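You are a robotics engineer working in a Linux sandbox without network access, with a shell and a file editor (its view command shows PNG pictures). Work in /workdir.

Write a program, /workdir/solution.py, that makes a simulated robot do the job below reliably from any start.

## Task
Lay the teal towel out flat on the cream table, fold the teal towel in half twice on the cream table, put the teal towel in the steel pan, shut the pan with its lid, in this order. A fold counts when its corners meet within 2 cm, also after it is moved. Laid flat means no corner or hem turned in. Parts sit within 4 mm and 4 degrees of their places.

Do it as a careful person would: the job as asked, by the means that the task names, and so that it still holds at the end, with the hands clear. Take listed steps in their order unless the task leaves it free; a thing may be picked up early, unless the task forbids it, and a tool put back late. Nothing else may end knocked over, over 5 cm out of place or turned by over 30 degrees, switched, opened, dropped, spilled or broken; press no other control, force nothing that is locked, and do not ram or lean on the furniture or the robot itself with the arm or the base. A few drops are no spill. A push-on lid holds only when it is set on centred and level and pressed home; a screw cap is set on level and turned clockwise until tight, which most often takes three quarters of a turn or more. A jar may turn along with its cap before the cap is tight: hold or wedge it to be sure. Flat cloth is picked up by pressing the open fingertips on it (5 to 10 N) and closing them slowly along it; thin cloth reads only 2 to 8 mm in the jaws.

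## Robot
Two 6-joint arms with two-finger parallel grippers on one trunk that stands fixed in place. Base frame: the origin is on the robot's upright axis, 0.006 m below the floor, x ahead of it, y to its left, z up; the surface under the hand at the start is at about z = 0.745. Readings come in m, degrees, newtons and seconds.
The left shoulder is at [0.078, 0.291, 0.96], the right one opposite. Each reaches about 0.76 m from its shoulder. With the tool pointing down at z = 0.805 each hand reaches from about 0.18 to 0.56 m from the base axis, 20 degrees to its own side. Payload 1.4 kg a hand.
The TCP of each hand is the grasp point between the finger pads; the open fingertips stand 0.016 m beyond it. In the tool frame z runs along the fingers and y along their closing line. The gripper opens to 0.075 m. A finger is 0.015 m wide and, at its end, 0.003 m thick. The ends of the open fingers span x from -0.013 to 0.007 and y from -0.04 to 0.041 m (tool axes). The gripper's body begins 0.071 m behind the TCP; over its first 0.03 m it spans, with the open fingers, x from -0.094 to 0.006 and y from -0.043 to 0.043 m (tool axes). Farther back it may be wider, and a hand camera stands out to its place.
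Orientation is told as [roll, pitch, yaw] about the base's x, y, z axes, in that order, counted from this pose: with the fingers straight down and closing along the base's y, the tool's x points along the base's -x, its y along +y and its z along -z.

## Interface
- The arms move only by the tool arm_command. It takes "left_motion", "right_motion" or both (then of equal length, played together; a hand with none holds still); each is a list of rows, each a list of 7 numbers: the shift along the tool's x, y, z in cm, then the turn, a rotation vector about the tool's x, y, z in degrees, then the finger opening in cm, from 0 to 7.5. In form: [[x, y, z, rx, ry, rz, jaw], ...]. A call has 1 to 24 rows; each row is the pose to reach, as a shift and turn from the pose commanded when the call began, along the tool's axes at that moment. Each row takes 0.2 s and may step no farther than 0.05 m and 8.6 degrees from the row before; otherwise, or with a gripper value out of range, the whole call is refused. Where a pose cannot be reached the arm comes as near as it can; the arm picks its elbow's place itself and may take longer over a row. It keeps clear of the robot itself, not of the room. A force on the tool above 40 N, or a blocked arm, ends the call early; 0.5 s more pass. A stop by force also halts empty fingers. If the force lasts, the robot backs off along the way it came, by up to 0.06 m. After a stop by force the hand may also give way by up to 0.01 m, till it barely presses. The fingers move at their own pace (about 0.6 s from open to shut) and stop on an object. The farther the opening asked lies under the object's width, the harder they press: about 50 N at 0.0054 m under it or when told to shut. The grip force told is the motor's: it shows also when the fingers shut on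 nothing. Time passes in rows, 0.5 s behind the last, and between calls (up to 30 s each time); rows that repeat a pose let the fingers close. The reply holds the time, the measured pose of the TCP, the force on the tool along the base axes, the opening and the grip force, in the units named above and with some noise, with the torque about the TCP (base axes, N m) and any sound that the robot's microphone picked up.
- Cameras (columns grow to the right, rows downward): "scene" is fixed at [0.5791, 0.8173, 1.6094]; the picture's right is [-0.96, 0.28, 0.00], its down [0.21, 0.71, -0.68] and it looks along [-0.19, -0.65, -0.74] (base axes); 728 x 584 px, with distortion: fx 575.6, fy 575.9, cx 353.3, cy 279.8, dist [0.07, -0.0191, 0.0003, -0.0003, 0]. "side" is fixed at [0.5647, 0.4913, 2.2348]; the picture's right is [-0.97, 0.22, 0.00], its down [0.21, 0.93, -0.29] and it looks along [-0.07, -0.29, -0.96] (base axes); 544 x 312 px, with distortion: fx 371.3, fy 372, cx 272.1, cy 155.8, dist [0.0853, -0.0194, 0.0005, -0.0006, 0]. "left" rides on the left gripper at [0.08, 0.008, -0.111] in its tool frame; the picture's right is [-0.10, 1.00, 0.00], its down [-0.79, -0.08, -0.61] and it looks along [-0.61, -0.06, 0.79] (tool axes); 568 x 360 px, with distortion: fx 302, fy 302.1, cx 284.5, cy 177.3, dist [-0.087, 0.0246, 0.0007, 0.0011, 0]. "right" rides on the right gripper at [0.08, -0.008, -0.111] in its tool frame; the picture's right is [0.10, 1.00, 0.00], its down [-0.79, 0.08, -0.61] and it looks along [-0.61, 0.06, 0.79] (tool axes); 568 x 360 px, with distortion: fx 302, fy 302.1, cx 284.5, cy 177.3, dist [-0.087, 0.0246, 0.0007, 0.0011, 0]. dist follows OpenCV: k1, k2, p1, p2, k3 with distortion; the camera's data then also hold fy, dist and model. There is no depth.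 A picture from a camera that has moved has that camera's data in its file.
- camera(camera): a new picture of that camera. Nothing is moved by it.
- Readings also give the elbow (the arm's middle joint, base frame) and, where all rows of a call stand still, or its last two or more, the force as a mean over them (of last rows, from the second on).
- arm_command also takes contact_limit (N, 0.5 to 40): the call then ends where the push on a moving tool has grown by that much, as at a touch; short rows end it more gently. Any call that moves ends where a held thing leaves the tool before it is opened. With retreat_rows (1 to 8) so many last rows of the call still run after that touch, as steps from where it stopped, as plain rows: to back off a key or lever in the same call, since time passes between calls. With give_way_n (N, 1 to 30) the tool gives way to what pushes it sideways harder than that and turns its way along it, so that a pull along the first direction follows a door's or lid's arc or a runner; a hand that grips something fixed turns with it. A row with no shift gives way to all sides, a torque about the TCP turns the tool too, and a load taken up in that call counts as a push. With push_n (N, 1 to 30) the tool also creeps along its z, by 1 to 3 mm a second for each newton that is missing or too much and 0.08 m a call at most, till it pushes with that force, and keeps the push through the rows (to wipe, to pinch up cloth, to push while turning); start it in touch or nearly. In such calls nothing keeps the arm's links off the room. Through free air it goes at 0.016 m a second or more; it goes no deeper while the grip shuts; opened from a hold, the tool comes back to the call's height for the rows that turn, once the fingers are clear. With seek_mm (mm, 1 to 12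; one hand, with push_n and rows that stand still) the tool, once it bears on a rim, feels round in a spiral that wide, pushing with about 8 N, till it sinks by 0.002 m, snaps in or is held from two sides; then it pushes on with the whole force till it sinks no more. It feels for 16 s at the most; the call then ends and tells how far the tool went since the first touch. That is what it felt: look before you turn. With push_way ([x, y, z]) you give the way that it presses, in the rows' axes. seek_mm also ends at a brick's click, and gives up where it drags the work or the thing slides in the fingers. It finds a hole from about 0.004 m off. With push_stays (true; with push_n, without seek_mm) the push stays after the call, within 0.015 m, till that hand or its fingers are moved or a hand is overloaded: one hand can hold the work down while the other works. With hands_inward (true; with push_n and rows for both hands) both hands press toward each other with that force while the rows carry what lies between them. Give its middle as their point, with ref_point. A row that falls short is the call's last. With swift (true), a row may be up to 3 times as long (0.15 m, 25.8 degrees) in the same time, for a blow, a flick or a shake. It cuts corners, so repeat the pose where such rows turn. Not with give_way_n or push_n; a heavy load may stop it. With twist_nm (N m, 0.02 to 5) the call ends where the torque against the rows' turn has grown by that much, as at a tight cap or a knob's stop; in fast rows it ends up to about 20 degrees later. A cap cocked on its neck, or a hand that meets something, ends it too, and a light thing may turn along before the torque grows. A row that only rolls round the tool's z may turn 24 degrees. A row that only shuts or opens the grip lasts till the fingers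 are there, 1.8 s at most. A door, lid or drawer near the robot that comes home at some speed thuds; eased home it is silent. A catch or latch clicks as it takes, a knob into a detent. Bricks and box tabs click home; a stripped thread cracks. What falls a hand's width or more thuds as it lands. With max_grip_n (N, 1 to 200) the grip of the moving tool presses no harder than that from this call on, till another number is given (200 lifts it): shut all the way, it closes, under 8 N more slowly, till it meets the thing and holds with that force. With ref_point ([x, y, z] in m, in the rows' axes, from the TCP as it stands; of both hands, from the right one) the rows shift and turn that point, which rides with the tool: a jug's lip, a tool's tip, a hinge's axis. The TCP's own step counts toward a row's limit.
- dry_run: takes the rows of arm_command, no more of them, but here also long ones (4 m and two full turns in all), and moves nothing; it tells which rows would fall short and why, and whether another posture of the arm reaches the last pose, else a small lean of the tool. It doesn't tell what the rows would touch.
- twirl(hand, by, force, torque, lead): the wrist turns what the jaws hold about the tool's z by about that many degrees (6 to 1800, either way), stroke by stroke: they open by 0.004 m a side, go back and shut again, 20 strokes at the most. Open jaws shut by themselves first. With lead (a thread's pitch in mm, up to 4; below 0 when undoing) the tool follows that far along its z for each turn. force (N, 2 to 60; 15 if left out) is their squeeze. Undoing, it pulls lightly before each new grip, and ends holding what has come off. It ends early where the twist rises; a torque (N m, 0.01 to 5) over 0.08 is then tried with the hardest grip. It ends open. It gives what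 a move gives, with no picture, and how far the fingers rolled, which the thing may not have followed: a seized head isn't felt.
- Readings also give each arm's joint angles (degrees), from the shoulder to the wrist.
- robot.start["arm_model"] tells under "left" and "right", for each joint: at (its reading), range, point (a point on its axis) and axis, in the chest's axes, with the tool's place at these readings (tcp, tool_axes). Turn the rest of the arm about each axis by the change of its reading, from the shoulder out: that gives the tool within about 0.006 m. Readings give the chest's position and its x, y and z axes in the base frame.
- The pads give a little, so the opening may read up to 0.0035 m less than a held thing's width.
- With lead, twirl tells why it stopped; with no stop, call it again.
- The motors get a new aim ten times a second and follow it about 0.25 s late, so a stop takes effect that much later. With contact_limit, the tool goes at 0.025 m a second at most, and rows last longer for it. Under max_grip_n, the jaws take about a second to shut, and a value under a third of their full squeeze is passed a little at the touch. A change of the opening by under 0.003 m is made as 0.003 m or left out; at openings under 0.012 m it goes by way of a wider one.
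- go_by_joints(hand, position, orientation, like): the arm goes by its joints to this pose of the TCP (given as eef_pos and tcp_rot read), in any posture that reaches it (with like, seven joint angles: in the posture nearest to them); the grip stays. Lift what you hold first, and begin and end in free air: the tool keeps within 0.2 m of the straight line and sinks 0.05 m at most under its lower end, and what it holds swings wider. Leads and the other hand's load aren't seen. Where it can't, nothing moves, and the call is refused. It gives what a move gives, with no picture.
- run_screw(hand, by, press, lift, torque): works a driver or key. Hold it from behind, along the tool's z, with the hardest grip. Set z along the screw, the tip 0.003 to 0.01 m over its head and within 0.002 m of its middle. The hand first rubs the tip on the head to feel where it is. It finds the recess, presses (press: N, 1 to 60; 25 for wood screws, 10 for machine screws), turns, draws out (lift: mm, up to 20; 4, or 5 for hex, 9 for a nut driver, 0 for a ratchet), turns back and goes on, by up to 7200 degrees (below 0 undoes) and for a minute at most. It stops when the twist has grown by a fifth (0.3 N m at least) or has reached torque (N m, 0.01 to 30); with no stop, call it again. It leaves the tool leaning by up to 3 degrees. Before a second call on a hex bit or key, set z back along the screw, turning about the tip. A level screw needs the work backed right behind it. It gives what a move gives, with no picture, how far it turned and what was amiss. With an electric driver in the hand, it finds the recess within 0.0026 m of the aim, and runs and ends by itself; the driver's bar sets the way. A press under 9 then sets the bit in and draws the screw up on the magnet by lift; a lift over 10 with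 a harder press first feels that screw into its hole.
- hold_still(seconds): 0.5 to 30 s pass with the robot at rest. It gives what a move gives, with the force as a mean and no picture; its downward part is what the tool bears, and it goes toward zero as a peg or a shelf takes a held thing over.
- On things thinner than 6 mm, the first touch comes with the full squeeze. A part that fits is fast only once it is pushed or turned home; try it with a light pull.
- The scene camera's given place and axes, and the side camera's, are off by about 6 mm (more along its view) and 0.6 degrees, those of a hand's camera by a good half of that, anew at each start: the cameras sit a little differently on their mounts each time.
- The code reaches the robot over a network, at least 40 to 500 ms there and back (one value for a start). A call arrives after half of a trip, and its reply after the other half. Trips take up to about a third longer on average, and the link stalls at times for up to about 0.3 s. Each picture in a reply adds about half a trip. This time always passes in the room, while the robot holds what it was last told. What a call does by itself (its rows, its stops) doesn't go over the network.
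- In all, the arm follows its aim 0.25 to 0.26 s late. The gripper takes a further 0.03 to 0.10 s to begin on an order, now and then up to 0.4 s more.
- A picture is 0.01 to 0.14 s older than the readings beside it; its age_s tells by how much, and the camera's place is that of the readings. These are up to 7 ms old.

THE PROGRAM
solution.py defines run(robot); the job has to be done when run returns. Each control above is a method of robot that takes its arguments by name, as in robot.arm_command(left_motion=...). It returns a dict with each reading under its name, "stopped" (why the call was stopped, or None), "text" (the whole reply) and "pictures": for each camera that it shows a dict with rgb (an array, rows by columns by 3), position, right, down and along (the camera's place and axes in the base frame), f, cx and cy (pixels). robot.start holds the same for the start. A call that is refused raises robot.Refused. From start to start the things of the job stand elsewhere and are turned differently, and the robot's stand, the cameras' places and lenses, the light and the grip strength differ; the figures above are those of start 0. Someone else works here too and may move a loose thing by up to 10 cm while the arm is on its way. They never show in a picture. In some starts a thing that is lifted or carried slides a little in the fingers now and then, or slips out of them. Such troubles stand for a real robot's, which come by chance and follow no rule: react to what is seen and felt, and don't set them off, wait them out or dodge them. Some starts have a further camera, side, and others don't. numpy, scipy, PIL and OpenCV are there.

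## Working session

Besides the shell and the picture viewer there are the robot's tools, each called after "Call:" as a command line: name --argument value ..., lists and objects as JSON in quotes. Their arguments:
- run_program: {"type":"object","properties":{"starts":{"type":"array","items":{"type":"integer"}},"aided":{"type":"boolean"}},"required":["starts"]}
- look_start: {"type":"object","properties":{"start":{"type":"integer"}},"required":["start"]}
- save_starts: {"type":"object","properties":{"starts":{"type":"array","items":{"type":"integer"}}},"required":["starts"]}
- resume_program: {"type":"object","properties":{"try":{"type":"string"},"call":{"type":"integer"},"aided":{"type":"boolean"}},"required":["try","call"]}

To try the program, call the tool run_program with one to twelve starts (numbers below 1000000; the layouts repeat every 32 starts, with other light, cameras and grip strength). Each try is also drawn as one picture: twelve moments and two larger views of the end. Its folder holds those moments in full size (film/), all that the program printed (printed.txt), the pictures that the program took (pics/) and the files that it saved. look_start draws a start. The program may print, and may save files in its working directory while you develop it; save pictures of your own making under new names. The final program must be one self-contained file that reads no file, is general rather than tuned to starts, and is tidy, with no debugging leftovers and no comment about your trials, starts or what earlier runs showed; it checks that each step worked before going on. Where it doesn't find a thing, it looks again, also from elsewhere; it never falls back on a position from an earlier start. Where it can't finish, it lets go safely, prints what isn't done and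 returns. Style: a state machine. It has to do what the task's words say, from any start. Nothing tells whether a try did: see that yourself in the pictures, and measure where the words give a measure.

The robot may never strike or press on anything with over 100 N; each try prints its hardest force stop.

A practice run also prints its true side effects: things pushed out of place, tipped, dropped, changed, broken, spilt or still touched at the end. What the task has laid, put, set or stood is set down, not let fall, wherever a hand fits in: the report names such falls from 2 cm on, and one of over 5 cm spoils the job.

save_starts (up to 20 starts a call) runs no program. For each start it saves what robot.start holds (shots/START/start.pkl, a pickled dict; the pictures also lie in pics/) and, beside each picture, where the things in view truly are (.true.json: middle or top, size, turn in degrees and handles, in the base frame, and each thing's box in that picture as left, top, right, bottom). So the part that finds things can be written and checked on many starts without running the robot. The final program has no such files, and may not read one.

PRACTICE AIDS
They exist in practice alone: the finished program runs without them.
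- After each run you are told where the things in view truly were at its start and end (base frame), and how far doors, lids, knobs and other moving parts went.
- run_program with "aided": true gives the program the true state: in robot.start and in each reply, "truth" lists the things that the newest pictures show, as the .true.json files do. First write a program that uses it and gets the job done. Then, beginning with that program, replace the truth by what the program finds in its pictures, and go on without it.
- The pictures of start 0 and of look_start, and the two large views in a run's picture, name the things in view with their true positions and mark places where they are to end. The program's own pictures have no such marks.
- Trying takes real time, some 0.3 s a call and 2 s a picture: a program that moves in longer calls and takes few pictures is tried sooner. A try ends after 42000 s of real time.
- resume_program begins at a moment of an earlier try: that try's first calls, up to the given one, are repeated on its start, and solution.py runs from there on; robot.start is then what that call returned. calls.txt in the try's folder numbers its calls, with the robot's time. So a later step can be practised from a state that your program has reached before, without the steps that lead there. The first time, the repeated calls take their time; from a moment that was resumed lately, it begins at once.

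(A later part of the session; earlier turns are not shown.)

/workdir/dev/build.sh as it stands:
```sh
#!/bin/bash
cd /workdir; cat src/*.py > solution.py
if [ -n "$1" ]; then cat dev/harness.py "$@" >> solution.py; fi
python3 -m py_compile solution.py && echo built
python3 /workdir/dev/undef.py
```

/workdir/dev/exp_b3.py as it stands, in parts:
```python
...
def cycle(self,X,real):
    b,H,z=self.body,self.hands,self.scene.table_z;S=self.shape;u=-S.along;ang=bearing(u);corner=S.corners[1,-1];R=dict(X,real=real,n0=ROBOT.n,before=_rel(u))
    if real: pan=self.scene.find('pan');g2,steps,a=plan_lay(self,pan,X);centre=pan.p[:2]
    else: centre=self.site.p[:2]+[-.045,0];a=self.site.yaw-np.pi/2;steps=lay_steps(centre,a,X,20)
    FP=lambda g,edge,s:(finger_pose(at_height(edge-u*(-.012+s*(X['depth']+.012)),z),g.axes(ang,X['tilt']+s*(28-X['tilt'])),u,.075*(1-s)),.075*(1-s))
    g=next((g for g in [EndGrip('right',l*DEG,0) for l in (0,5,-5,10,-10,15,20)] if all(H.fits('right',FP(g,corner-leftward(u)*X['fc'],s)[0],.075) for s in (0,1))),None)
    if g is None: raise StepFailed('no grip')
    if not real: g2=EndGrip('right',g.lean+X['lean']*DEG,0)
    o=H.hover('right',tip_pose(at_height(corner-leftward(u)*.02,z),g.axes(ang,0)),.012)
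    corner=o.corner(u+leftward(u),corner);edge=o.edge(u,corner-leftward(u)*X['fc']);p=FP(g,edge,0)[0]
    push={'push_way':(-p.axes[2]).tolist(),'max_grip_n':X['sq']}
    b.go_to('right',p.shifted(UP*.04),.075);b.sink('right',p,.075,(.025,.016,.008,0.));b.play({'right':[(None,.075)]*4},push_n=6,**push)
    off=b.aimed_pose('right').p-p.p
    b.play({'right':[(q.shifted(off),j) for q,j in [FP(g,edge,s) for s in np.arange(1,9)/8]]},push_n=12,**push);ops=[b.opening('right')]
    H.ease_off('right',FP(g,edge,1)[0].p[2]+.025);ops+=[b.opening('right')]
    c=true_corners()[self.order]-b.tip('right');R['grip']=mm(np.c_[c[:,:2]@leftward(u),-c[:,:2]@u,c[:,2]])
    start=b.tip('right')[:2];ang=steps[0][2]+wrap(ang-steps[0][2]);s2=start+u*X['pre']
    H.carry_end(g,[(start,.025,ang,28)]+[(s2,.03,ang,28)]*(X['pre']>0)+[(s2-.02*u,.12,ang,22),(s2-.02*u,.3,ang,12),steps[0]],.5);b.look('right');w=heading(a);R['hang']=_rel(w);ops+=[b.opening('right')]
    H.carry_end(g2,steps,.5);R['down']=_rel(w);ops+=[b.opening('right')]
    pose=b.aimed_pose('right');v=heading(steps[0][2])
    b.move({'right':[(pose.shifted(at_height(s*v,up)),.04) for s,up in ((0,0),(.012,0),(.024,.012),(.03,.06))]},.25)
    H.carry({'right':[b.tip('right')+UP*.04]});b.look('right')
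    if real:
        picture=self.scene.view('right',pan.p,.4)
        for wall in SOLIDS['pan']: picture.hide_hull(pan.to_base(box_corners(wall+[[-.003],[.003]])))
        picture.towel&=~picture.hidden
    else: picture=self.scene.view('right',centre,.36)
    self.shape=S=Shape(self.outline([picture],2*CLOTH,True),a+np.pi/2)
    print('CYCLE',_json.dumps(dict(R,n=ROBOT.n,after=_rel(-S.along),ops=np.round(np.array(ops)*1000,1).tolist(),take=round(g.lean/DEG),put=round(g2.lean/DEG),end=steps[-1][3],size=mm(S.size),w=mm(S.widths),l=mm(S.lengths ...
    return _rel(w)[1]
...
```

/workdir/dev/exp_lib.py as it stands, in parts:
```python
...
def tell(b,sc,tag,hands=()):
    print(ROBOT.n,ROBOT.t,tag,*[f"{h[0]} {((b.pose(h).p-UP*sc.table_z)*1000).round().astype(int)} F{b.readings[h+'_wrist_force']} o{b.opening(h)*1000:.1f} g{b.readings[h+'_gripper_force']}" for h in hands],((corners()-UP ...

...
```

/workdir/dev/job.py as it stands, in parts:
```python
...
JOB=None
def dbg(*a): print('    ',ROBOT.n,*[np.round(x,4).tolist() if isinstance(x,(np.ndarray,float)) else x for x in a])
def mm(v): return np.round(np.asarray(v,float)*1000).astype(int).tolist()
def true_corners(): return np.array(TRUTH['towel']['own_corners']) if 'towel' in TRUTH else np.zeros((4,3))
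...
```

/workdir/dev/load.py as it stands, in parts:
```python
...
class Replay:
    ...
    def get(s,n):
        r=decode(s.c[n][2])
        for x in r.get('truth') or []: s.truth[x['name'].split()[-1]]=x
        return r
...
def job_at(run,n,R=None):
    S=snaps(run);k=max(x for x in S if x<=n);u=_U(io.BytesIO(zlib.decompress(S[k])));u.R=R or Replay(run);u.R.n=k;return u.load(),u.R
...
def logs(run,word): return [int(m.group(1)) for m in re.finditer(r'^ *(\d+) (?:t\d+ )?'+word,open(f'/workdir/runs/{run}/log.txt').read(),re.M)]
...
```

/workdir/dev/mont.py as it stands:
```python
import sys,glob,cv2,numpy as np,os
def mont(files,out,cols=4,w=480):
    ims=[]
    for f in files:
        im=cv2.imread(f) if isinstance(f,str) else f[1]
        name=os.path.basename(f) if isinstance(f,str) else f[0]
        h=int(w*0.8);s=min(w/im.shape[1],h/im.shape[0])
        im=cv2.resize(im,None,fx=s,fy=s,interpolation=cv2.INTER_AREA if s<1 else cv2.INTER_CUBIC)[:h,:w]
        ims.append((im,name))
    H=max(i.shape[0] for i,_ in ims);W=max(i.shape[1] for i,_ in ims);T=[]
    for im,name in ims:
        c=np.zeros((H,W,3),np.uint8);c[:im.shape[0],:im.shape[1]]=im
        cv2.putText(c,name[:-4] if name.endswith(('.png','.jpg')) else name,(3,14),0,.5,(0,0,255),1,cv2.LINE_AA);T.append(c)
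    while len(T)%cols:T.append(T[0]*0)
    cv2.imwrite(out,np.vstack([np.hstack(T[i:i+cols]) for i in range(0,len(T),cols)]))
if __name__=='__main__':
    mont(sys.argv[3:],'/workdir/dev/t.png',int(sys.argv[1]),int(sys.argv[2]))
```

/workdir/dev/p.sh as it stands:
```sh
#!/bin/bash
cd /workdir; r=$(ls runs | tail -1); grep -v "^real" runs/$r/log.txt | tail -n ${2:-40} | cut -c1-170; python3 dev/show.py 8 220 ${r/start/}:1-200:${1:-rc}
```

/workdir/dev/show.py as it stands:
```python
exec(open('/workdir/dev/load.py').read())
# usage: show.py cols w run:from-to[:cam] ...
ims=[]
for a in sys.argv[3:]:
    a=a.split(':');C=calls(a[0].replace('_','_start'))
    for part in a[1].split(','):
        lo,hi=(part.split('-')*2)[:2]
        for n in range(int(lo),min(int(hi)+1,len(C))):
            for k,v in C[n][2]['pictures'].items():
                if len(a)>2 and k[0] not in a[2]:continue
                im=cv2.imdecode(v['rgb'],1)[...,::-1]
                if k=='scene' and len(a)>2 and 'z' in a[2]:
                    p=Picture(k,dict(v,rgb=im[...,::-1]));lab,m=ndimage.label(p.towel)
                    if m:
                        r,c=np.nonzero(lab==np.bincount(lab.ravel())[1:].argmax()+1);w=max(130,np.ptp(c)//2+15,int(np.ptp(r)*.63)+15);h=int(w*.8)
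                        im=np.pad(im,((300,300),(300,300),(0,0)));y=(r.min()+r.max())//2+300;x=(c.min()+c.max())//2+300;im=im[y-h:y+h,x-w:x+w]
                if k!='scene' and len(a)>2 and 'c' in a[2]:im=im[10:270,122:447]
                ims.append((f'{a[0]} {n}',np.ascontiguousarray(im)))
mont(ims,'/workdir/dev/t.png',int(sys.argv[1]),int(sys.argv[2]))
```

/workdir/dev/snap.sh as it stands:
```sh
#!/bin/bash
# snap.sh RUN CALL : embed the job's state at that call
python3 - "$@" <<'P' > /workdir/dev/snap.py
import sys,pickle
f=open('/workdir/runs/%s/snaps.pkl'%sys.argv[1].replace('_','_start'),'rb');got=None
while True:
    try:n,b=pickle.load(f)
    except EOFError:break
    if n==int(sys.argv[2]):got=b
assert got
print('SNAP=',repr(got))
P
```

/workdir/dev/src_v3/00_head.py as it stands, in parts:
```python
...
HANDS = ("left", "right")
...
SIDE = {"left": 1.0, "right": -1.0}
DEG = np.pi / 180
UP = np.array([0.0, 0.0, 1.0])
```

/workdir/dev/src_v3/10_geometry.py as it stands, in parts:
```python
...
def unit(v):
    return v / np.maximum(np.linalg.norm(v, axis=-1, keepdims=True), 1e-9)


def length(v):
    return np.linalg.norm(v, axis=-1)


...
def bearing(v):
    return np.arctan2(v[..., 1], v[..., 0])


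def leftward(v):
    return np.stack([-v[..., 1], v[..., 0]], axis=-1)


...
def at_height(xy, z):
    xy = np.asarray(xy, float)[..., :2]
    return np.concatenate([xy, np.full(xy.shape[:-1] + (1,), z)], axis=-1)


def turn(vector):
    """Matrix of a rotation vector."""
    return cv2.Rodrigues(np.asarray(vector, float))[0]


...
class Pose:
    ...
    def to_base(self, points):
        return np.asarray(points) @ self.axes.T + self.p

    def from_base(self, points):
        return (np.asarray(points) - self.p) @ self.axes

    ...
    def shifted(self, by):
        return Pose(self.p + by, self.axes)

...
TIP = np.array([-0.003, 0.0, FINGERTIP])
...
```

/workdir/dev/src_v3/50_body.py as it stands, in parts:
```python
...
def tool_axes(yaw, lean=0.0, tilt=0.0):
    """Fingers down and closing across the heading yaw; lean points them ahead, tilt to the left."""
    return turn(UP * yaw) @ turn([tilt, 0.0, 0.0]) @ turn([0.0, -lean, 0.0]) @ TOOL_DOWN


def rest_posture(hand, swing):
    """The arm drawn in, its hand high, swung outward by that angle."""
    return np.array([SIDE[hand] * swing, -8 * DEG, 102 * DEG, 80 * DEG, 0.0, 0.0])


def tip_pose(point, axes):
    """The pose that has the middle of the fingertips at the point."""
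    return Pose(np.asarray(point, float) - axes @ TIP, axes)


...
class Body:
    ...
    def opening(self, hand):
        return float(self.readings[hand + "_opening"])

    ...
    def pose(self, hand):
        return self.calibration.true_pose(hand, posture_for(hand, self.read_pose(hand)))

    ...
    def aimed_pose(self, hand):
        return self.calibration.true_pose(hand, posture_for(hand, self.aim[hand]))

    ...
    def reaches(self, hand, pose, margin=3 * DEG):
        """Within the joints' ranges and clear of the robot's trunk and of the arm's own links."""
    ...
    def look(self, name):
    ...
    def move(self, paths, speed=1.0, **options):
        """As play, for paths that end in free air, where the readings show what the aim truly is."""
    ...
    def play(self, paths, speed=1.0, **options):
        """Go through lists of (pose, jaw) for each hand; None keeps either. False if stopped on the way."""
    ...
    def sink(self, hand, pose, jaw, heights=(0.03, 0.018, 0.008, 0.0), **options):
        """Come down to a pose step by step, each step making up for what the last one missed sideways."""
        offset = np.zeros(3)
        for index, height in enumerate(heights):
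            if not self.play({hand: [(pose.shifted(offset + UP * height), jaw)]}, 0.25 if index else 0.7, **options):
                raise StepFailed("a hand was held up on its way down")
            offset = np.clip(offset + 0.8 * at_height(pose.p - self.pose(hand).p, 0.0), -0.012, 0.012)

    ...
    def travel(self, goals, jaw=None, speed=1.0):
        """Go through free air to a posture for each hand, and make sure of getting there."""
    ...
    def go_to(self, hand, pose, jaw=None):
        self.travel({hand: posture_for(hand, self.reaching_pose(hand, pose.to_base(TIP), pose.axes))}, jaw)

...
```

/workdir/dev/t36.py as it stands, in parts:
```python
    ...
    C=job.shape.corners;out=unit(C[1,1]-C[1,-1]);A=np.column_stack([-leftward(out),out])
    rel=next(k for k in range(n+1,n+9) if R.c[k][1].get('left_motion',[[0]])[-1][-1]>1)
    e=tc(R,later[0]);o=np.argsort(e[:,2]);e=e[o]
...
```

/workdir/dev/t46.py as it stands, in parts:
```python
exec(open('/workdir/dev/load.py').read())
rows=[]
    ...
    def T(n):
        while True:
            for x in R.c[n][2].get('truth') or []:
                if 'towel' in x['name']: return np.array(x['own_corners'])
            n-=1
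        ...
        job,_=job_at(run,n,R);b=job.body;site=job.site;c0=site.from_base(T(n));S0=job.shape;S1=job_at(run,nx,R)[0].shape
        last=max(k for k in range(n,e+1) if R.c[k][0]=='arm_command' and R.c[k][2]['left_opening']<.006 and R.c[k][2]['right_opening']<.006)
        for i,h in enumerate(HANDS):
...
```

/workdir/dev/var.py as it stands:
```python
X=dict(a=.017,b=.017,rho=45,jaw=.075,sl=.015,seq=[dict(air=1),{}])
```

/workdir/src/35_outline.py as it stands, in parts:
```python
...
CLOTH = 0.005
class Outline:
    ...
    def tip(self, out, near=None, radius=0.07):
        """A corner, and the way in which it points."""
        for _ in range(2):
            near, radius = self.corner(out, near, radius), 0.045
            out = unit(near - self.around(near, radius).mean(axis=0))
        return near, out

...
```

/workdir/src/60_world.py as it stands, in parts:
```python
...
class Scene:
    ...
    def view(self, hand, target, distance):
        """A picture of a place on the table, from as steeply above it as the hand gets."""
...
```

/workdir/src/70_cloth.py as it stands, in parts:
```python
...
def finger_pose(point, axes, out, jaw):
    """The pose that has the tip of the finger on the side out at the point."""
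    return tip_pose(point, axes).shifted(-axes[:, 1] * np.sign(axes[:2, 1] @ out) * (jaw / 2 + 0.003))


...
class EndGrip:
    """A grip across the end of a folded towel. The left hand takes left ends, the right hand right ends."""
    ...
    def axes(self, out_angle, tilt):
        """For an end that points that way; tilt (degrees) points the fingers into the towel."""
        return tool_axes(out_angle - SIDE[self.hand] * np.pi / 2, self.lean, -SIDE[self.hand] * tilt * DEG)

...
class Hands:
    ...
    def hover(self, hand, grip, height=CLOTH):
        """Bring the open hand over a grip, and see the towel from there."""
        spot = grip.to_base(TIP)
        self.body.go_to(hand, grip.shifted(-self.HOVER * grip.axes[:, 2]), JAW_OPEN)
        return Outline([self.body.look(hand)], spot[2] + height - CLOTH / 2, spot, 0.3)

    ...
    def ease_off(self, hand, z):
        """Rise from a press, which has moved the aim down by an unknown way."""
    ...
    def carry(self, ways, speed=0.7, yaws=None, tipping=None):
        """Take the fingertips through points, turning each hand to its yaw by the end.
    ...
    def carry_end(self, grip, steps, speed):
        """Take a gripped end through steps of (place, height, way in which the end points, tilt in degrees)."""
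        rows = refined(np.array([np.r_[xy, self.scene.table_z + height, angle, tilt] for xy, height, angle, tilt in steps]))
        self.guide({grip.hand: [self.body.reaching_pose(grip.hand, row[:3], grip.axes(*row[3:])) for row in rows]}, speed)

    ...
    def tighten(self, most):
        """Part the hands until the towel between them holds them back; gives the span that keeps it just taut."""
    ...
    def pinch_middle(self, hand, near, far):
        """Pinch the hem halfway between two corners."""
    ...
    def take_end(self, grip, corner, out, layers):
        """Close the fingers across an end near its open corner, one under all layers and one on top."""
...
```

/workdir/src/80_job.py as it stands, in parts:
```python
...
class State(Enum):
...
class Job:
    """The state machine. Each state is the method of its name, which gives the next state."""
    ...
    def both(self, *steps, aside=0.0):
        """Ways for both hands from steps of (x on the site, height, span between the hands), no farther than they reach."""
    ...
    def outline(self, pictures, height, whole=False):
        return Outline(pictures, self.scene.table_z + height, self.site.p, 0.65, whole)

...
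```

View /workdir/dev/t.png

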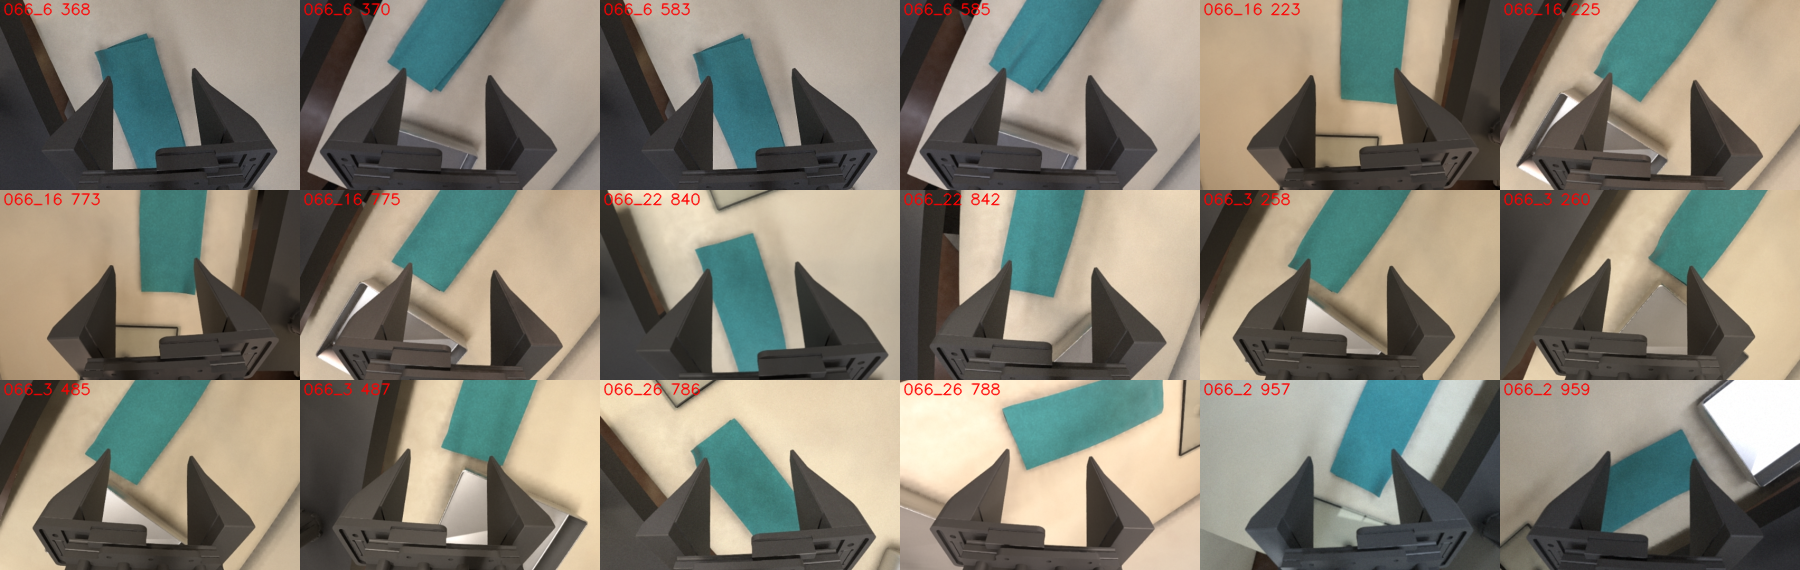

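```bash
cd /workdir; cat > dev/t47.py <<'E'
exec(open('/workdir/dev/load.py').read())
f=lambda v:'%4d,%4d,%4d'%tuple(np.round(v))
for a in sys.argv[1:]:
    run,n,h=a.split(':');run=run.replace('_','_start');n=int(n);h=dict(l='left',r='right')[h]
    job,R=job_at(run,n);b=job.body;site=job.site;e=min(k for k in logs(run,'INSPECT') if k>n)
    def T(n):
        while True:
            for x in R.c[n][2].get('truth') or []:
                if 'towel' in x['name']: return np.array(x['own_corners'])
            n-=1
    c0=site.from_base(T(n));idx=np.argsort(-SIDE[h]*c0[:,1])[:2];near,far=idx[np.argsort(c0[idx,0])]
    k0=max(k for k in range(n,e) if 'push_n' in R.c[k][1] and h+'_motion' in R.c[k][1]);print(a,'W',length(c0[near]-c0[far]))
    for k in range(k0-1,e+1):
        if h+'_motion' not in R.c[k][1]: continue
        b.readings=R.c[k][2];c=site.from_base(T(k))*1000;t=site.from_base(b.tip(h))*1000
        print(k,len(R.c[k][1][h+'_motion']),f"o{b.opening(h)*1000:.1f}",'tip',f(t),'A',f(c[near]-t),round(length(c[near]-t)),'B',f(c[far]-t),round(length(c[far]-t)),'span',round(1000*length(b.tip('left')-b.tip('right'))))
E
python3 dev/t47.py 066_22:804:r 066_3:447:r 066_6:546:l
```

```text
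066_22:804:r W 0.2960422267177437
824 4 o44.9 tip   27,-206,   3 A -147, -10,   2 148 B  149, -17,   0 150 span 413
825 8 o4.3 tip   31,-207,   1 A -122, -13,   5 123 B  127, -15,   2 128 span 414
826 3 o4.3 tip   31,-208,   4 A -122, -12,   2 123 B  127, -14,  -1 128 span 415
827 1 o4.3 tip   30,-207,  16 A -121, -13, -10 122 B  128, -15, -13 130 span 414
828 1 o4.3 tip   30,-207,  21 A -121, -13, -15 123 B  128, -15, -18 130 span 414
829 12 o4.3 tip   67,-221, 195 A  -17, -11,-128 129 B   16, -13,-129 130 span 410
830 1 o4.3 tip   68,-226, 196 A  -17,  -6,-129 130 B   11,  -8,-131 131 span 420
831 1 o4.3 tip   69,-227, 196 A  -14,  -3,-129 130 B   10,  -6,-131 132 span 423
832 1 o4.3 tip   71,-228, 196 A  -17,  -2,-128 129 B    9,  -5,-130 130 span 426
833 24 o4.0 tip   89,-227, 128 A    6,  -9,-125 125 B   38, -13,-118 125 span 422
834 21 o4.0 tip -135,-226,  16 A  113, -13, -13 115 B  124, -12,  -8 125 span 420
835 4 o50.2 tip -148,-238,  43 A  128,   0, -40 134 B  140,   1, -35 145 span 441
836 3 o50.2 tip -149,-247, 107 A  129,   9,-104 166 B  141,  10, -99 173 span 459
066_3:447:r W 0.2950982887107277
467 4 o45.0 tip   19,-197,   3 A -146, -12,   6 146 B  150, -23,  -1 152 span 411
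468 8 o4.0 tip   24,-196,   0 A -124, -15,  10 125 B  127, -24,   1 129 span 410
469 3 o4.0 tip   25,-196,   8 A -125, -15,   3 126 B  126, -24,  -6 128 span 409
470 1 o4.0 tip   24,-197,  11 A -124, -14,  -1 124 B  127, -23, -10 130 span 410
471 1 o4.0 tip   24,-195,  21 A -124, -16, -12 126 B  126, -25, -20 130 span 408
472 12 o4.0 tip   67,-225, 191 A  -15, -11,-132 133 B    4, -14,-132 132 span 409
473 1 o4.0 tip   67,-229, 193 A  -18, -10,-131 133 B    0, -13,-132 133 span 416
474 1 o4.0 tip   67,-230, 194 A  -18,  -7,-131 133 B   -1, -10,-132 133 span 420
475 1 o4.0 tip   69,-231, 193 A  -18,  -5,-131 133 B    0,  -8,-132 133 span 422
476 24 o4.0 tip   90,-230, 128 A   17, -20,-127 130 B   37, -20,-112 120 span 417
477 22 o4.0 tip -134,-226,  16 A  127, -14, -15 129 B  128, -14,  -9 129 span 416
478 4 o50.0 tip -144,-238,  42 A  137,  -2, -41 143 B  138,  -2, -35 143 span 432
479 3 o50.0 tip -146,-249, 107 A  139,   9,-106 175 B  140,   9,-100 172 span 449
066_6:546:l W 0.2981677380267691
555 4 o44.1 tip   82, 207,   3 A -148,  19,   5 149 B  150,   9,   5 151 span 455
556 8 o4.2 tip   91, 210,   1 A -126,  21,   8 128 B  127,  10,   6 128 span 460
557 3 o4.2 tip   91, 209,  11 A -126,  22,  -1 128 B  127,  11,  -3 127 span 454
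558 1 o4.2 tip   89, 209,  13 A -124,  22,  -3 126 B  129,  11,  -5 129 span 453
559 1 o4.2 tip   88, 209,  15 A -123,  22,  -6 125 B  129,  11,  -8 130 span 451
572 12 o4.2 tip   71, 198, 202 A    3,  22,-128 130 B   27,  16,-126 130 span 396
573 1 o4.2 tip   73, 204, 202 A  -10,  16,-130 131 B   13,   9,-131 132 span 406
574 1 o4.2 tip   73, 206, 201 A   -7,  14,-130 131 B   16,   6,-131 132 span 409
575 1 o4.2 tip   74, 207, 201 A   -5,  11,-130 130 B   17,   3,-131 132 span 412
576 24 o4.2 tip   87, 205, 125 A   20,  17,-121 124 B   34,   2,-121 126 span 409
577 22 o4.2 tip -139, 205,  19 A  114,  23, -15 117 B  126,   7,  -5 126 span 407
578 4 o50.2 tip -151, 212,  47 A  126,  15, -43 134 B  139,  -1, -33 143 span 425
579 3 o50.2 tip -154, 219, 112 A  129,   8,-108 168 B  142,  -8, -98 172 span 440
```

```bash
cd /workdir; cat > dev/t48.py <<'E'
exec(open('/workdir/dev/load.py').read())
job,R=job_at('066_start24',169);b=job.body;z=job.scene.table_z;print(job.site.p,z)
for h,y in (('left',.2),('left',.3),('left',.38),('right',-.12),('right',-.22),('right',-.3)):
    o=[]
    for x in np.arange(.26,.42,.02):
        ok=[t for t in range(0,85,5) if b.reaches(h,tip_pose([x,y,z+.02],turn([0,-t*DEG,0])@tool_axes(-SIDE[h]*np.pi/2)))]
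        o.append(max(ok,default=-1))
    print(h,y,o)
print('left lay: most negative tilt by x (rows), y (cols)',np.arange(0,.26,.05))
for x in (.36,.4,.44,.48):
    print(x,[min([t for t in range(-70,20,5) for l in (0,10) if b.reaches('left',tip_pose([x,y,z+.02],EndGrip('left',l*DEG,0).axes(np.pi/2,t)))],default=99) for y in np.arange(0,.26,.05)])
print('right grip: least lean')
for x in (.38,.42,.46,.5):
    print(x,[min([l for l in range(0,50,5) if all(b.reaches('right',tip_pose([x,y+.03,z-.01],EndGrip('right',l*DEG,0).axes(-np.pi/2,t))) for t in (18,28))],default=99) for y in np.arange(0,.26,.05)])
E
python3 dev/t48.py; for r in runs/046_* runs/066_*; do grep -m1 " site " $r/log.txt | awk '{printf "%s%s %s; ", $3,$4,$5}'; done
```

```text
[0.42  0.    0.732] 0.7320152852981472
left 0.2 [5, 15, 25, 30, 40, 50, 60, 60]
left 0.3 [5, 15, 20, 25, 30, 35, 40, 50]
left 0.38 [5, 15, 20, 25, 30, 35, 40, 50]
right -0.12 [-1, 10, 25, 30, 35, 40, 50, 65]
right -0.22 [-1, 10, 25, 30, 35, 40, 50, 55]
right -0.3 [-1, 10, 15, 20, 25, 30, 35, 45]
left lay: most negative tilt by x (rows), y (cols) [0.   0.05 0.1  0.15 0.2  0.25]
0.36 [-30, -35, -45, -55, -65, -70]
0.4 [-20, -35, -45, -50, -60, -70]
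0.44 [-15, -25, -35, -50, -55, -65]
0.48 [0, -15, -25, -40, -50, -60]
right grip: least lean
0.38 [0, 0, 0, 0, 15, 45]
0.42 [0, 0, 0, 10, 25, 99]
0.46 [0, 0, 10, 20, 35, 99]
0.5 [0, 10, 15, 30, 99, 99]
[420,-20] 0; [420,70] 0; [450,110] 0; [420,150] 0; [420,190] 0; [450,70] 0; [420,340] 0; [420,20] 0; [440,150] 5; [420,160] 0; [420,130] 0; [420,-200] 0; [420,170] 0; [420,140] 0; [420,60] 0; [420,120] 0; [420,-100] 0; [420,150] 0; [430,70] 0; [420,0] 0; [420,20] 0; [420,160] 0; [420,90] 0; [420,0] 0; 
```

```bash
cd /workdir; cat > dev/exp_f.py <<'E'
MAX_T=2500;STOP_AT=('recover','fetch_lid','grab','stow')
def tf(tag,out):
    b=JOB.body;z=JOB.scene.table_z;b.look('left');c=true_corners()[JOB.pair]-UP*z;org=b.tip('left')-UP*z
    g=lambda v:'%3d,%3d,%3d'%tuple(mm([-(v-org)[:2]@leftward(out),(v-org)[:2]@out,v[2]-org[2]]))
    print(f"~{ROBOT.n:3d} {tag:6s} o{b.opening('left')*1000:4.1f} tip{mm(org)} | B",g(c[1]),'A',g(c[0]),'A-B',mm(c[0]-c[1]))
def _f1(self):
    body, hands, corners = self.body, self.hands, self.shape.corners
    for hand in HANDS:
        hands.pinch_middle(hand, corners[-1, SIDE[hand]], corners[1, SIDE[hand]])
    span = length(body.tip("left") - body.tip("right"));aside=0
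    hands.carry(self.both((0.02, 0.12, span), (0.07, 0.2, span), aside=aside), 0.5,
                {hand: self.site.yaw - SIDE[hand] * np.pi / 2 for hand in HANDS})
    span = hands.tighten(0.46);T=X.get('tip',28);E=X.get('x',-.09)
    steps = np.array([(0.14, 0.17, 80), (0.13, 0.14, 80), (0.06, 0.112, 80), (0.01, 0.075, 65), (E+.05, 0.035, 45), (E, 0.02, T)])
    hands.carry(self.both(*[(x, height, span) for x, height, _ in steps], aside=aside), 0.4,
                tipping=np.outer(steps[:, 2] * DEG, -self.site.axes[:, 1]))
    c=true_corners()
    for h in HANDS: k=np.argsort(-SIDE[h]*c[:,1])[:2];k=k[np.argsort(c[k,2])];print('~',h,mm(c[k]-body.tip(h)))
    body.move({h:[(None,.025),(None,.04)]+[(body.aimed_pose(h).shifted(self.site.axes@[dx,SIDE[h]*.005,dz]),.04) for dx,dz in ((-.008,.02),(-.008,.05),(.02,.12))] for h in HANDS},.4)
    self.folds = 1
    return State.INSPECT
if X.get('f1',1): Job.fold_once=_f1
def _f2(self):
    body, hands, corners = self.body, self.hands, self.shape.corners
    out = unit(corners[1, 1] - corners[1, -1])
    inward, angle = leftward(out), bearing(out)
    c=true_corners();k=np.argsort(-c[:,1])[:2];self.pair=k[np.argsort(c[k,2])]
    grip=EndGrip('left',0,X.get('fc',.048));drag=max(.03,X.get('y',.1)-corners[1,-1][1]);EndGrip.TILT=X.get('t0',28);EndGrip.DEPTH=X.get('D',.032)
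    def right_corner(near):
        return self.outline([body.look("right")], 1.5 * CLOTH).corner(-out - inward, near, 0.1)
    self.scene.view("right", corners[1, -1] + 0.03 * out, 0.3)
    corner, edge = hands.take_end(grip, corners[1, 1], out, 2);tf('up',out)
    before = right_corner(corners[1, -1])
    start = body.tip("left")[:2]
    taut = (start + out * 0.04, 0.02, angle, grip.TILT)
    hands.carry_end(grip, [(start, 0.025, angle, grip.TILT), taut], 0.5);tf('taut',out)
    depth = (edge + right_corner(before) - before - body.tip("left")[:2]) @ out
    top = (corners[1, -1] + inward * grip.from_corner + out * (drag + 0.3), 0.21, angle, 0)
    hands.carry_end(grip, [taut, (0.7 * taut[0] + 0.3 * top[0], 0.11, angle, 15), top], 0.5);tf('top',out)
    target = corners[1, -1] + out * drag
    target = self.outline([self.scene.view("right", target, 0.3)], 1.5 * CLOTH).corner(-out - inward, target, 0.12)
    dbg("fold2", mm(target), "depth", mm(depth), "aside", mm((start - corner) @ inward))
    body.travel({"right": rest_posture("right", 10 * DEG)})
    goal = target + inward * ((start - corner) @ inward) + out * (np.clip(depth, 0.01, 0.04) - X.get('over',.008));E=X.get('end',-40)
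    hands.carry_end(grip, [top] + [(goal + out * way, height, angle, tilt) for way, height, tilt in
                                   ((0.128, 0.14, .6*E), (0.048, 0.07, E), (0.013, 0.04, E), (0, X.get('h',.024), E))], 0.4);tf('down',out)
    p=body.aimed_pose('left')
    for i,(a,up,j) in enumerate(X.get('rel',((0,.01,.03),(.02,.014,.03),(.025,.08,.03)))):
        body.move({"left": [(p.shifted(at_height(-a * out, up)), j)]}, 0.25);tf(f'rel{i}',out)
    self.folds, self.corner = 2, target
    return State.INSPECT
Job.fold_again=_f2
E
cat > dev/y2.sh <<'E'
#!/bin/bash
cd /workdir; echo "X=dict($1)" > dev/var.py; dev/build.sh dev/var.py dev/${2:-exp_f}.py dev/snap.py dev/job.py | grep -v "^built" | grep -v "undefined set() set()"
E
chmod +x dev/y2.sh; cp dev/snap.py dev/snap_11.py; dev/snap.sh 066_24 169; dev/y2.sh ''
```

```text
(no output)
```

Call:
resume_program --try "066_start24" --call 169 --aided true

```text
start 24: the program ran to its end; ended at 440 s after 70 calls; force stops 0; side effects: none; picture: runs/069_start24/film.png
truly, at the start (base frame, m): teal towel middle [0.437, -0.075, 0.753], its own corners [[0.529, -0.014, 0.739], [0.459, -0.146, 0.744], [0.478, -0.098, 0.775], [0.329, 0.025, 0.735]], 27% lying open; cream table top [0.542, -0.101, 0.732], turned -96.0 degrees; steel pan top [0.54, -0.413, 0.736], turned 85.0 degrees; steel pan middle [0.54, -0.413, 0.762], turned 85.0 degrees; clear pan lid middle [0.543, 0.237, 0.752], turned 129.0 degrees
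truly, at the end (base frame, m): teal towel middle [0.408, 0.181, 0.745], its own corners [[0.478, 0.074, 0.747], [0.475, 0.072, 0.74], [0.475, 0.073, 0.735], [0.472, 0.085, 0.753]], 26% lying open; cream table top [0.542, -0.101, 0.732], turned -96.0 degrees; steel pan top [0.54, -0.413, 0.736], turned 85.0 degrees; steel pan middle [0.54, -0.413, 0.762], turned 85.0 degrees; clear pan lid middle [0.458, 0.407, 0.752], turned 84.0 degrees
```

```bash
cd /workdir; dev/p.sh lrc
```

```text
1 t317 FOLD_ONCE 
~ left [[117, 13, -20], [122, 12, -11]]
~ right [[124, -15, -18], [124, -17, -13]]
30 t373 INSPECT 
     36 shape [390, -8] yaw 0 area 0.066 size [159, 456] w [144, 145] l [450, 440] ang [107, 112, 67, 97] rag 13 | gaps [-1, -2, 5] [5, -1, 9] at [[462, -226, 8], [458, 2
36 t387 FOLD_AGAIN 
~ 49 up     o 4.1 tip[415, 195, 26] | B  42,  4, 13 A  36,  5,  5 A-B [-6, 1, -8]
~ 52 taut   o 4.1 tip[415, 238, 24] | B  42,  2, 15 A  36,  4,  6 A-B [-6, 2, -9]
~ 55 top    o 4.1 tip[406, 396, 209] | B  40, -9, 16 A  34,  0, 10 A-B [-6, 9, -6]
     57 fold2 [475, 79] depth 13 aside 44
~ 60 down   o 4.1 tip[432, 93, 29] | B  42,-13, 10 A  37, -5,  9 A-B [-5, 8, -1]
~ 62 rel0   o30.2 tip[433, 90, 32] | B  45,-17,-16 A  39, -6,-11 A-B [-6, 11, 5]
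~ 64 rel1   o30.2 tip[433, 69, 40] | B  45,  5,-25 A  40, 16,-19 A-B [-6, 11, 6]
~ 66 rel2   o30.2 tip[432, 63, 102] | B  46, 11,-87 A  40, 22,-81 A-B [-6, 11, 6]
66 t432 INSPECT 
     70 shape [404, 181] yaw 0 area 0.032 size [152, 218] w [142, 148] l [212, 205] ang [119, 113, 90, 105] rag 5 | GAP 13 [[0, -3, 3], [0, -4, 8], [3, -2, 15], [-3, 9, 2
70 stop at stow
```

View /workdir/dev/t.png

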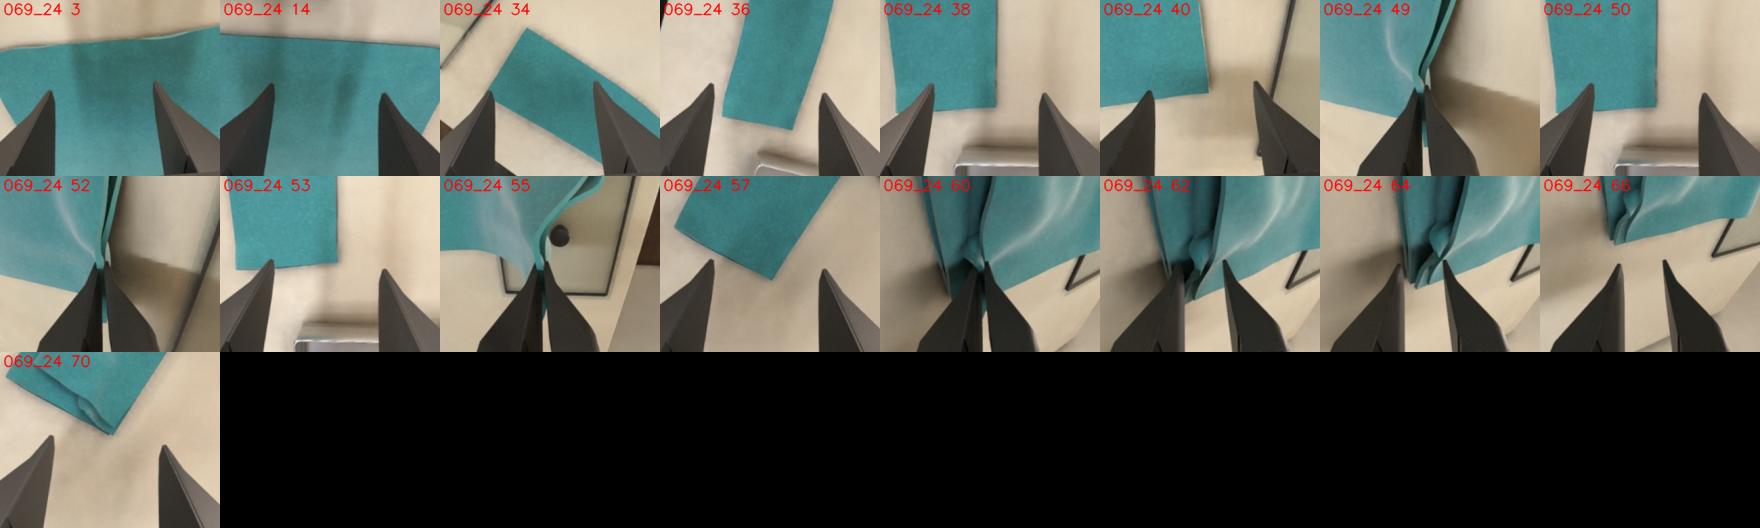

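```bash
cd /workdir; cat > dev/t49.py <<'E'
exec(open('/workdir/dev/load.py').read())
for run in sum((runs(k) for k in sys.argv[1:]),[]):
    R=None
    for n in logs(run,'FOLD_AGAIN'):
        e=[k for k in logs(run,'shape') if k>n]
        if not e: continue
        job,R=job_at(run,n,R);b=job.body
        def T(n):
            while True:
                for x in R.c[n][2].get('truth') or []:
                    if 'towel' in x['name']: return np.array(x['own_corners'])
                n-=1
        c=T(n);k=np.argsort(-c[:,1])[:2];pair=k[np.argsort(c[k,2])]
        ks=[j for j in range(n,e[0]) if 'push_n' in R.c[j][1]]
        if not ks: continue
        ops=[round(R.c[j][2]['left_opening']*1000,1) for j in range(ks[-1],e[0]) if 'left_motion' in R.c[j][1] and R.c[j][2]['left_opening']<.02]
        j=next(j for j in range(ks[-1],e[0]) if R.c[j][0]=='camera');b.readings=R.c[j-1][2];t=b.tip('left');g=((T(j)[pair]-t)*1000).round().astype(int);E=T(e[0])
        b.readings=R.c[ks[-1]][2];t1=b.tip('left')
        print(run[2:].replace('start',''),n,'B-A',((c[pair[1]]-c[pair[0]])*1000).round().astype(int)[:2].tolist(),'in',round((c[pair[0],1]-t1[1])*1000),'A',g[0].tolist(),'B',g[1].tolist(),ops[0],ops[-3:],'G',round(length(E[:,None,:2]-E[:,:2]).max()*1000))
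E
python3 dev/t49.py 066 054 | sed 's/, /,/g'
```

```text
6_0 267 B-A [7,1] in 30 A [38,11,4] B [45,12,12] 6.4 [4.0,4.0,4.4] G 19
6_0 515 B-A [6,1] in 30 A [37,14,-1] B [42,17,8] 6.0 [4.0,4.0,4.0] G 12
6_0 727 B-A [5,1] in 29 A [27,11,-3] B [34,8,10] 7.2 [4.0,4.0,4.0] G 18
6_1 215 B-A [3,1] in 25 A [39,10,-1] B [42,12,8] 8.0 [3.9,3.9,3.9] G 17
6_1 440 B-A [0,2] in 34 A [27,23,-5] B [30,14,15] 14.5 [13.6,13.3,13.1] G 18
6_1 741 B-A [17,-4] in 29 A [18,0,-2] B [33,6,11] 6.9 [4.1,4.1,4.4] G 21
6_1 962 B-A [17,-6] in 37 A [19,1,-2] B [34,7,14] 4.6 [4.4,4.4,4.4] G 22
6_16 348 B-A [2,0] in 37 A [34,21,-9] B [45,-4,3] 4.0 [4.0,3.9,4.0] G 19
6_16 775 B-A [-1,4] in 29 A [41,19,-8] B [43,16,17] 15.9 [15.6,15.6,0.0] G 445
6_16 937 B-A [-10,1] in 34 A [39,30,-10] B [42,15,21] 14.2 [13.1,12.8,12.8] G 239
6_17 269 B-A [0,1] in 31 A [36,21,-14] B [43,15,2] 14.1 [13.8,13.7,13.7] G 206
6_17 446 B-A [4,1] in 30 A [22,11,-6] B [27,2,-2] 14.3 [4.5,4.5,4.6] G 32
6_17 774 B-A [8,-3] in 32 A [34,8,0] B [43,9,6] 5.3 [4.0,4.0,4.2] G 16
6_18 205 B-A [-5,1] in 34 A [25,23,-14] B [36,-14,10] 4.0 [4.0,3.7,2.7] G 36
6_18 386 B-A [-6,5] in 34 A [35,4,-4] B [32,-2,11] 5.7 [4.0,3.6,2.5] G 53
6_18 718 B-A [-4,2] in 37 A [34,23,-13] B [36,15,9] 6.1 [4.0,3.7,2.7] G 26
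6_2 350 B-A [8,-7] in 32 A [18,2,-2] B [27,10,15] 7.4 [3.8,3.8,3.8] G 18
6_2 711 B-A [11,-3] in 33 A [19,4,-1] B [30,9,13] 7.0 [3.8,3.8,3.2] G 23
6_2 959 B-A [16,-5] in 32 A [32,9,2] B [49,12,1] 7.4 [3.8,2.6,2.6] G 194
6_22 205 B-A [2,1] in 35 A [39,21,-2] B [43,20,4] 16.5 [16.2,5.0,5.0] G 14
6_22 496 B-A [-4,5] in 34 A [35,7,0] B [31,3,14] 5.6 [4.3,4.0,4.3] G 18
6_22 842 B-A [-2,1] in 33 A [31,8,-2] B [28,6,13] 6.6 [4.0,2.6,2.6] G 224
6_24 205 B-A [2,-1] in 26 A [38,17,-9] B [43,7,15] 15.4 [4.1,3.8,3.2] G 14
6_24 612 B-A [5,-2] in 30 A [36,13,-1] B [46,9,7] 4.6 [4.3,4.3,4.6] G 13
6_26 280 B-A [-1,2] in 24 A [23,16,-15] B [35,9,9] 16.1 [4.7,4.6,4.4] G 32
6_26 552 B-A [-6,2] in 28 A [42,18,-9] B [42,10,13] 4.3 [4.2,4.2,4.6] G 30
6_26 788 B-A [9,-3] in 36 A [16,7,-7] B [27,8,16] 5.2 [3.8,3.8,4.0] G 24
6_3 260 B-A [1,2] in 29 A [32,7,0] B [34,6,10] 6.3 [4.2,4.2,4.2] G 15
6_3 487 B-A [0,1] in 32 A [44,16,0] B [45,11,11] 6.5 [4.2,4.0,4.0] G 17
6_3 810 B-A [-2,-10] in 33 A [29,12,2] B [33,8,17] 4.6 [4.4,4.2,4.4] G 18
6_7 315 B-A [1,0] in 31 A [35,14,-3] B [42,6,16] 9.1 [4.1,4.1,4.1] G 25
6_7 814 B-A [9,0] in 38 A [20,3,-1] B [30,7,11] 4.9 [4.2,4.1,3.9] G 19
4_0 252 B-A [6,1] in 32 A [37,13,2] B [40,1,19] 5.6 [4.0,4.0,4.0] G 12
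4_0 557 B-A [9,-6] in 37 A [33,12,-3] B [45,9,9] 4.0 [4.0,4.0,4.0] G 17
4_1 211 B-A [1,0] in 33 A [37,13,-3] B [37,0,15] 5.7 [3.9,3.9,3.9] G 15
4_1 523 B-A [6,-1] in 31 A [36,12,-7] B [44,11,11] 6.9 [4.1,4.1,4.4] G 15
4_1 872 B-A [-3,2] in 29 A [42,13,-8] B [44,10,14] 7.1 [3.9,3.9,4.1] G 17
4_12 213 B-A [0,4] in 30 A [38,22,-10] B [43,15,16] 16.0 [15.6,15.6,0.0] G 417
4_12 740 B-A [5,4] in 31 A [36,8,4] B [40,8,16] 4.8 [3.7,3.7,3.7] G 14
4_13 220 B-A [-2,0] in 38 A [45,20,5] B [45,11,9] 4.2 [4.0,3.6,2.7] G 20
4_13 451 B-A [1,-1] in 35 A [38,24,-14] B [45,19,11] 6.7 [4.2,3.6,2.5] G 199
4_13 645 B-A [44,-16] in 38 A [9,2,0] B [47,13,-1] 5.8 [4.2,3.6,3.4] G 48
4_14 206 B-A [-6,-2] in 35 A [43,21,-10] B [42,9,18] 4.1 [4.1,4.1,4.2] G 28
4_14 496 B-A [1,4] in 18 A [37,9,-7] B [42,1,12] 8.8 [3.9,3.8,3.6] G 18
4_14 781 B-A [5,-2] in 33 A [27,23,-7] B [41,15,17] 16.4 [16.4,16.4,16.2] G 19
4_2 231 B-A [3,-3] in 37 A [34,13,-7] B [40,15,-1] 5.4 [3.8,3.8,4.2] G 15
4_2 592 B-A [5,-3] in 36 A [38,13,3] B [43,13,12] 6.1 [3.8,3.8,4.2] G 14
4_20 232 B-A [2,-1] in 35 A [39,17,3] B [44,16,9] 5.9 [4.0,4.0,4.0] G 14
4_21 249 B-A [1,3] in 34 A [37,23,3] B [42,20,10] 13.7 [13.2,13.2,5.5] G 18
4_21 640 B-A [1,5] in 32 A [25,18,-17] B [42,14,20] 5.0 [4.8,4.6,4.3] G 31
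4_3 270 B-A [-2,4] in 26 A [44,16,-9] B [42,-14,17] 7.4 [4.0,3.8,3.6] G 22
4_3 665 B-A [4,-3] in 32 A [38,6,6] B [45,6,15] 6.3 [4.2,4.2,4.2] G 12
4_3 855 B-A [2,4] in 26 A [41,7,0] B [45,10,11] 7.2 [4.0,4.0,4.2] G 16
4_6 274 B-A [3,1] in 28 A [36,13,-1] B [39,15,8] 7.2 [4.2,3.8,3.8] G 22
4_6 624 B-A [11,-3] in 35 A [32,7,-5] B [44,7,8] 5.3 [4.6,4.2,4.6] G 18
4_7 275 B-A [-2,3] in 34 A [37,22,-10] B [45,14,8] 5.7 [4.2,4.1,4.2] G 17
4_7 619 B-A [0,3] in 36 A [38,26,1] B [42,21,20] 14.7 [13.9,13.9,13.9] G 221
4_8 269 B-A [-5,-3] in 28 A [46,14,-1] B [44,7,15] 14.9 [4.1,3.8,3.6] G 16
4_8 494 B-A [0,3] in 23 A [39,11,4] B [41,10,11] 16.6 [4.1,3.8,4.1] G 24
4_8 702 B-A [8,-3] in 36 A [35,9,3] B [44,12,16] 6.0 [4.3,4.1,4.1] G 20
```

```bash
cd /workdir; cat > dev/exp_g.py <<'E'
MAX_T=9500;STOP_AT=('recover','fetch_lid','grab','stow','inspect')
def _f2(self):
    b,H,z,corners=self.body,self.hands,self.scene.table_z,self.shape.corners
    out=unit(corners[1,1]-corners[1,-1]);inward,ang=leftward(out),bearing(out);corner=corners[1,1];home=corner.copy()
    b.look('scene');c=true_corners();k=np.argsort(-c[:,1])[:2];pair=k[np.argsort(c[k,2])]
    b.travel({'right':rest_posture('right',10*DEG)})
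    for x in X['seq']:
        Y=dict(X,**x);g=EndGrip('left',0,Y.get('fc',.048));t0,t1,D=Y['t0'],Y.get('t1',Y['t0']),Y['D'];J=Y.get('J',.075)
        o=H.hover('left',tip_pose(at_height(corner+inward*g.from_corner,z),g.axes(ang,0)),.01);corner=o.corner(out-inward,corner);edge=o.edge(out,corner+inward*g.from_corner)
        c=true_corners()[pair];d0=mm(c[1]-c[0])[:2]
        FP=lambda s:(finger_pose(at_height(edge-out*(-.012+s*(D+.012)),z),g.axes(ang,t0+s*(t1-t0)),out,J*(1-s)),J*(1-s))
        p=FP(0)[0];push={'push_way':(-p.axes[2]).tolist(),'max_grip_n':40}
        b.go_to('left',p.shifted(UP*.04),J);b.sink('left',p,J,(.025,.016,.008,0.));b.play({'left':[(None,J)]*4},push_n=6,**push);off=b.aimed_pose('left').p-p.p
        for part in ([[1,2,3,4,5],[6],[7,8]] if Y.get('see') else [range(1,9)]):
            b.play({'left':[(q.shifted(off),j) for q,j in [FP(s/8) for s in part]]},push_n=Y.get('f',12),**push)
            if Y.get('see'): b.look('left')
        ops=[b.opening('left')];H.ease_off('left',FP(1)[0].p[2]+.025);ops+=[b.opening('left')];s=b.tip('left')[:2];ins=(edge-s)@out
        up=(s-.04*out,.16,ang,t1);H.carry_end(g,[(s,.025,ang,t1),up],.5);ops+=[b.opening('left')];b.look('left');c=true_corners()[pair];P=b.pose('left');dep=mm((P.to_base(TIP)-c)@P.axes[:,2])
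        e=home+inward*g.from_corner-.012*out
        H.carry_end(g,[up,(e-.02*out,.07,ang,t1),(e,.02,ang,t1)],.5);p=b.aimed_pose('left')
        b.move({'left':[(p.shifted(at_height(a*out,u)),.03) for a,u in ((0,.008),(.02,.012),(.025,.08))]},.3);home=home+.003*out;corner=home
        print('~',ROBOT.n,x,'B-A',d0,'in',mm(ins),np.round(np.array(ops)*1000,1).tolist(),'depth A,B',dep)
    return State.INSPECT
Job.fold_again=_f2
E
dev/snap.sh 069_24 36; dev/y2.sh 'seq=[dict(t0=28,D=.032,see=1),dict(t0=42,D=.032,see=1),dict(t0=42,D=.05),dict(t0=42,D=.02),dict(t0=55,D=.032,see=1),dict(t0=55,D=.05),dict(t0=28,t1=50,D=.04),dict(t0=42,D=.025,J=.045),dict(t0=28,D=.02,J=.045)]' exp_g
```

```text
(no output)
```

Call:
resume_program --try "069_start24" --call 36 --aided true

```text
start 24: the program ran to its end; ended at 89 s after 5 calls; force stops 0; side effects: none; picture: runs/070_start24/film.png
truly, at the start (base frame, m): teal towel middle [0.437, -0.075, 0.753], its own corners [[0.529, -0.014, 0.739], [0.459, -0.146, 0.744], [0.478, -0.098, 0.775], [0.329, 0.025, 0.735]], 27% lying open; cream table top [0.542, -0.101, 0.732], turned -96.0 degrees; steel pan top [0.54, -0.413, 0.736], turned 85.0 degrees; steel pan middle [0.54, -0.413, 0.762], turned 85.0 degrees; clear pan lid middle [0.543, 0.237, 0.752], turned 129.0 degrees
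truly, at the end (base frame, m): teal towel middle [0.437, -0.075, 0.753], its own corners [[0.529, -0.014, 0.739], [0.459, -0.146, 0.744], [0.478, -0.098, 0.775], [0.329, 0.025, 0.735]], 27% lying open; cream table top [0.542, -0.101, 0.732], turned -96.0 degrees; steel pan top [0.54, -0.413, 0.736], turned 85.0 degrees; steel pan middle [0.54, -0.413, 0.762], turned 85.0 degrees; clear pan lid middle [0.543, 0.237, 0.752], turned 129.0 degrees
```

```bash
cd /workdir; dev/p.sh lc; head -3 runs/069_start24/calls.txt | cut -c1-100; tail -2 runs/069_start24/calls.txt | cut -c1-100
```

```text
1 t79 FOLD_AGAIN 
   FAILED at 5 travel:992 < go_to:1001 < hover:1273 < _f2:2219
FOLD_AGAIN: an arm was held up on its way
5 stop at recover
1 2.5 s arm_command
2 2.7 s camera
3 4.7 s camera
238 439.9 s arm_command
239 440.2 s camera
Traceback (most recent call last):
  File "/workdir/dev/show.py", line 19, in <module>
    mont(ims,'/workdir/dev/t.png',int(sys.argv[1]),int(sys.argv[2]))
    ~~~~^^^^^^^^^^^^^^^^^^^^^^^^^^^^^^^^^^^^^^^^^^^^^^^^^^^^^^^^^^^^
  File "/workdir/dev/mont.py", line 10, in mont
    H=max(i.shape[0] for i,_ in ims);W=max(i.shape[1] for i,_ in ims);T=[]
ValueError: max() iterable argument is empty
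```

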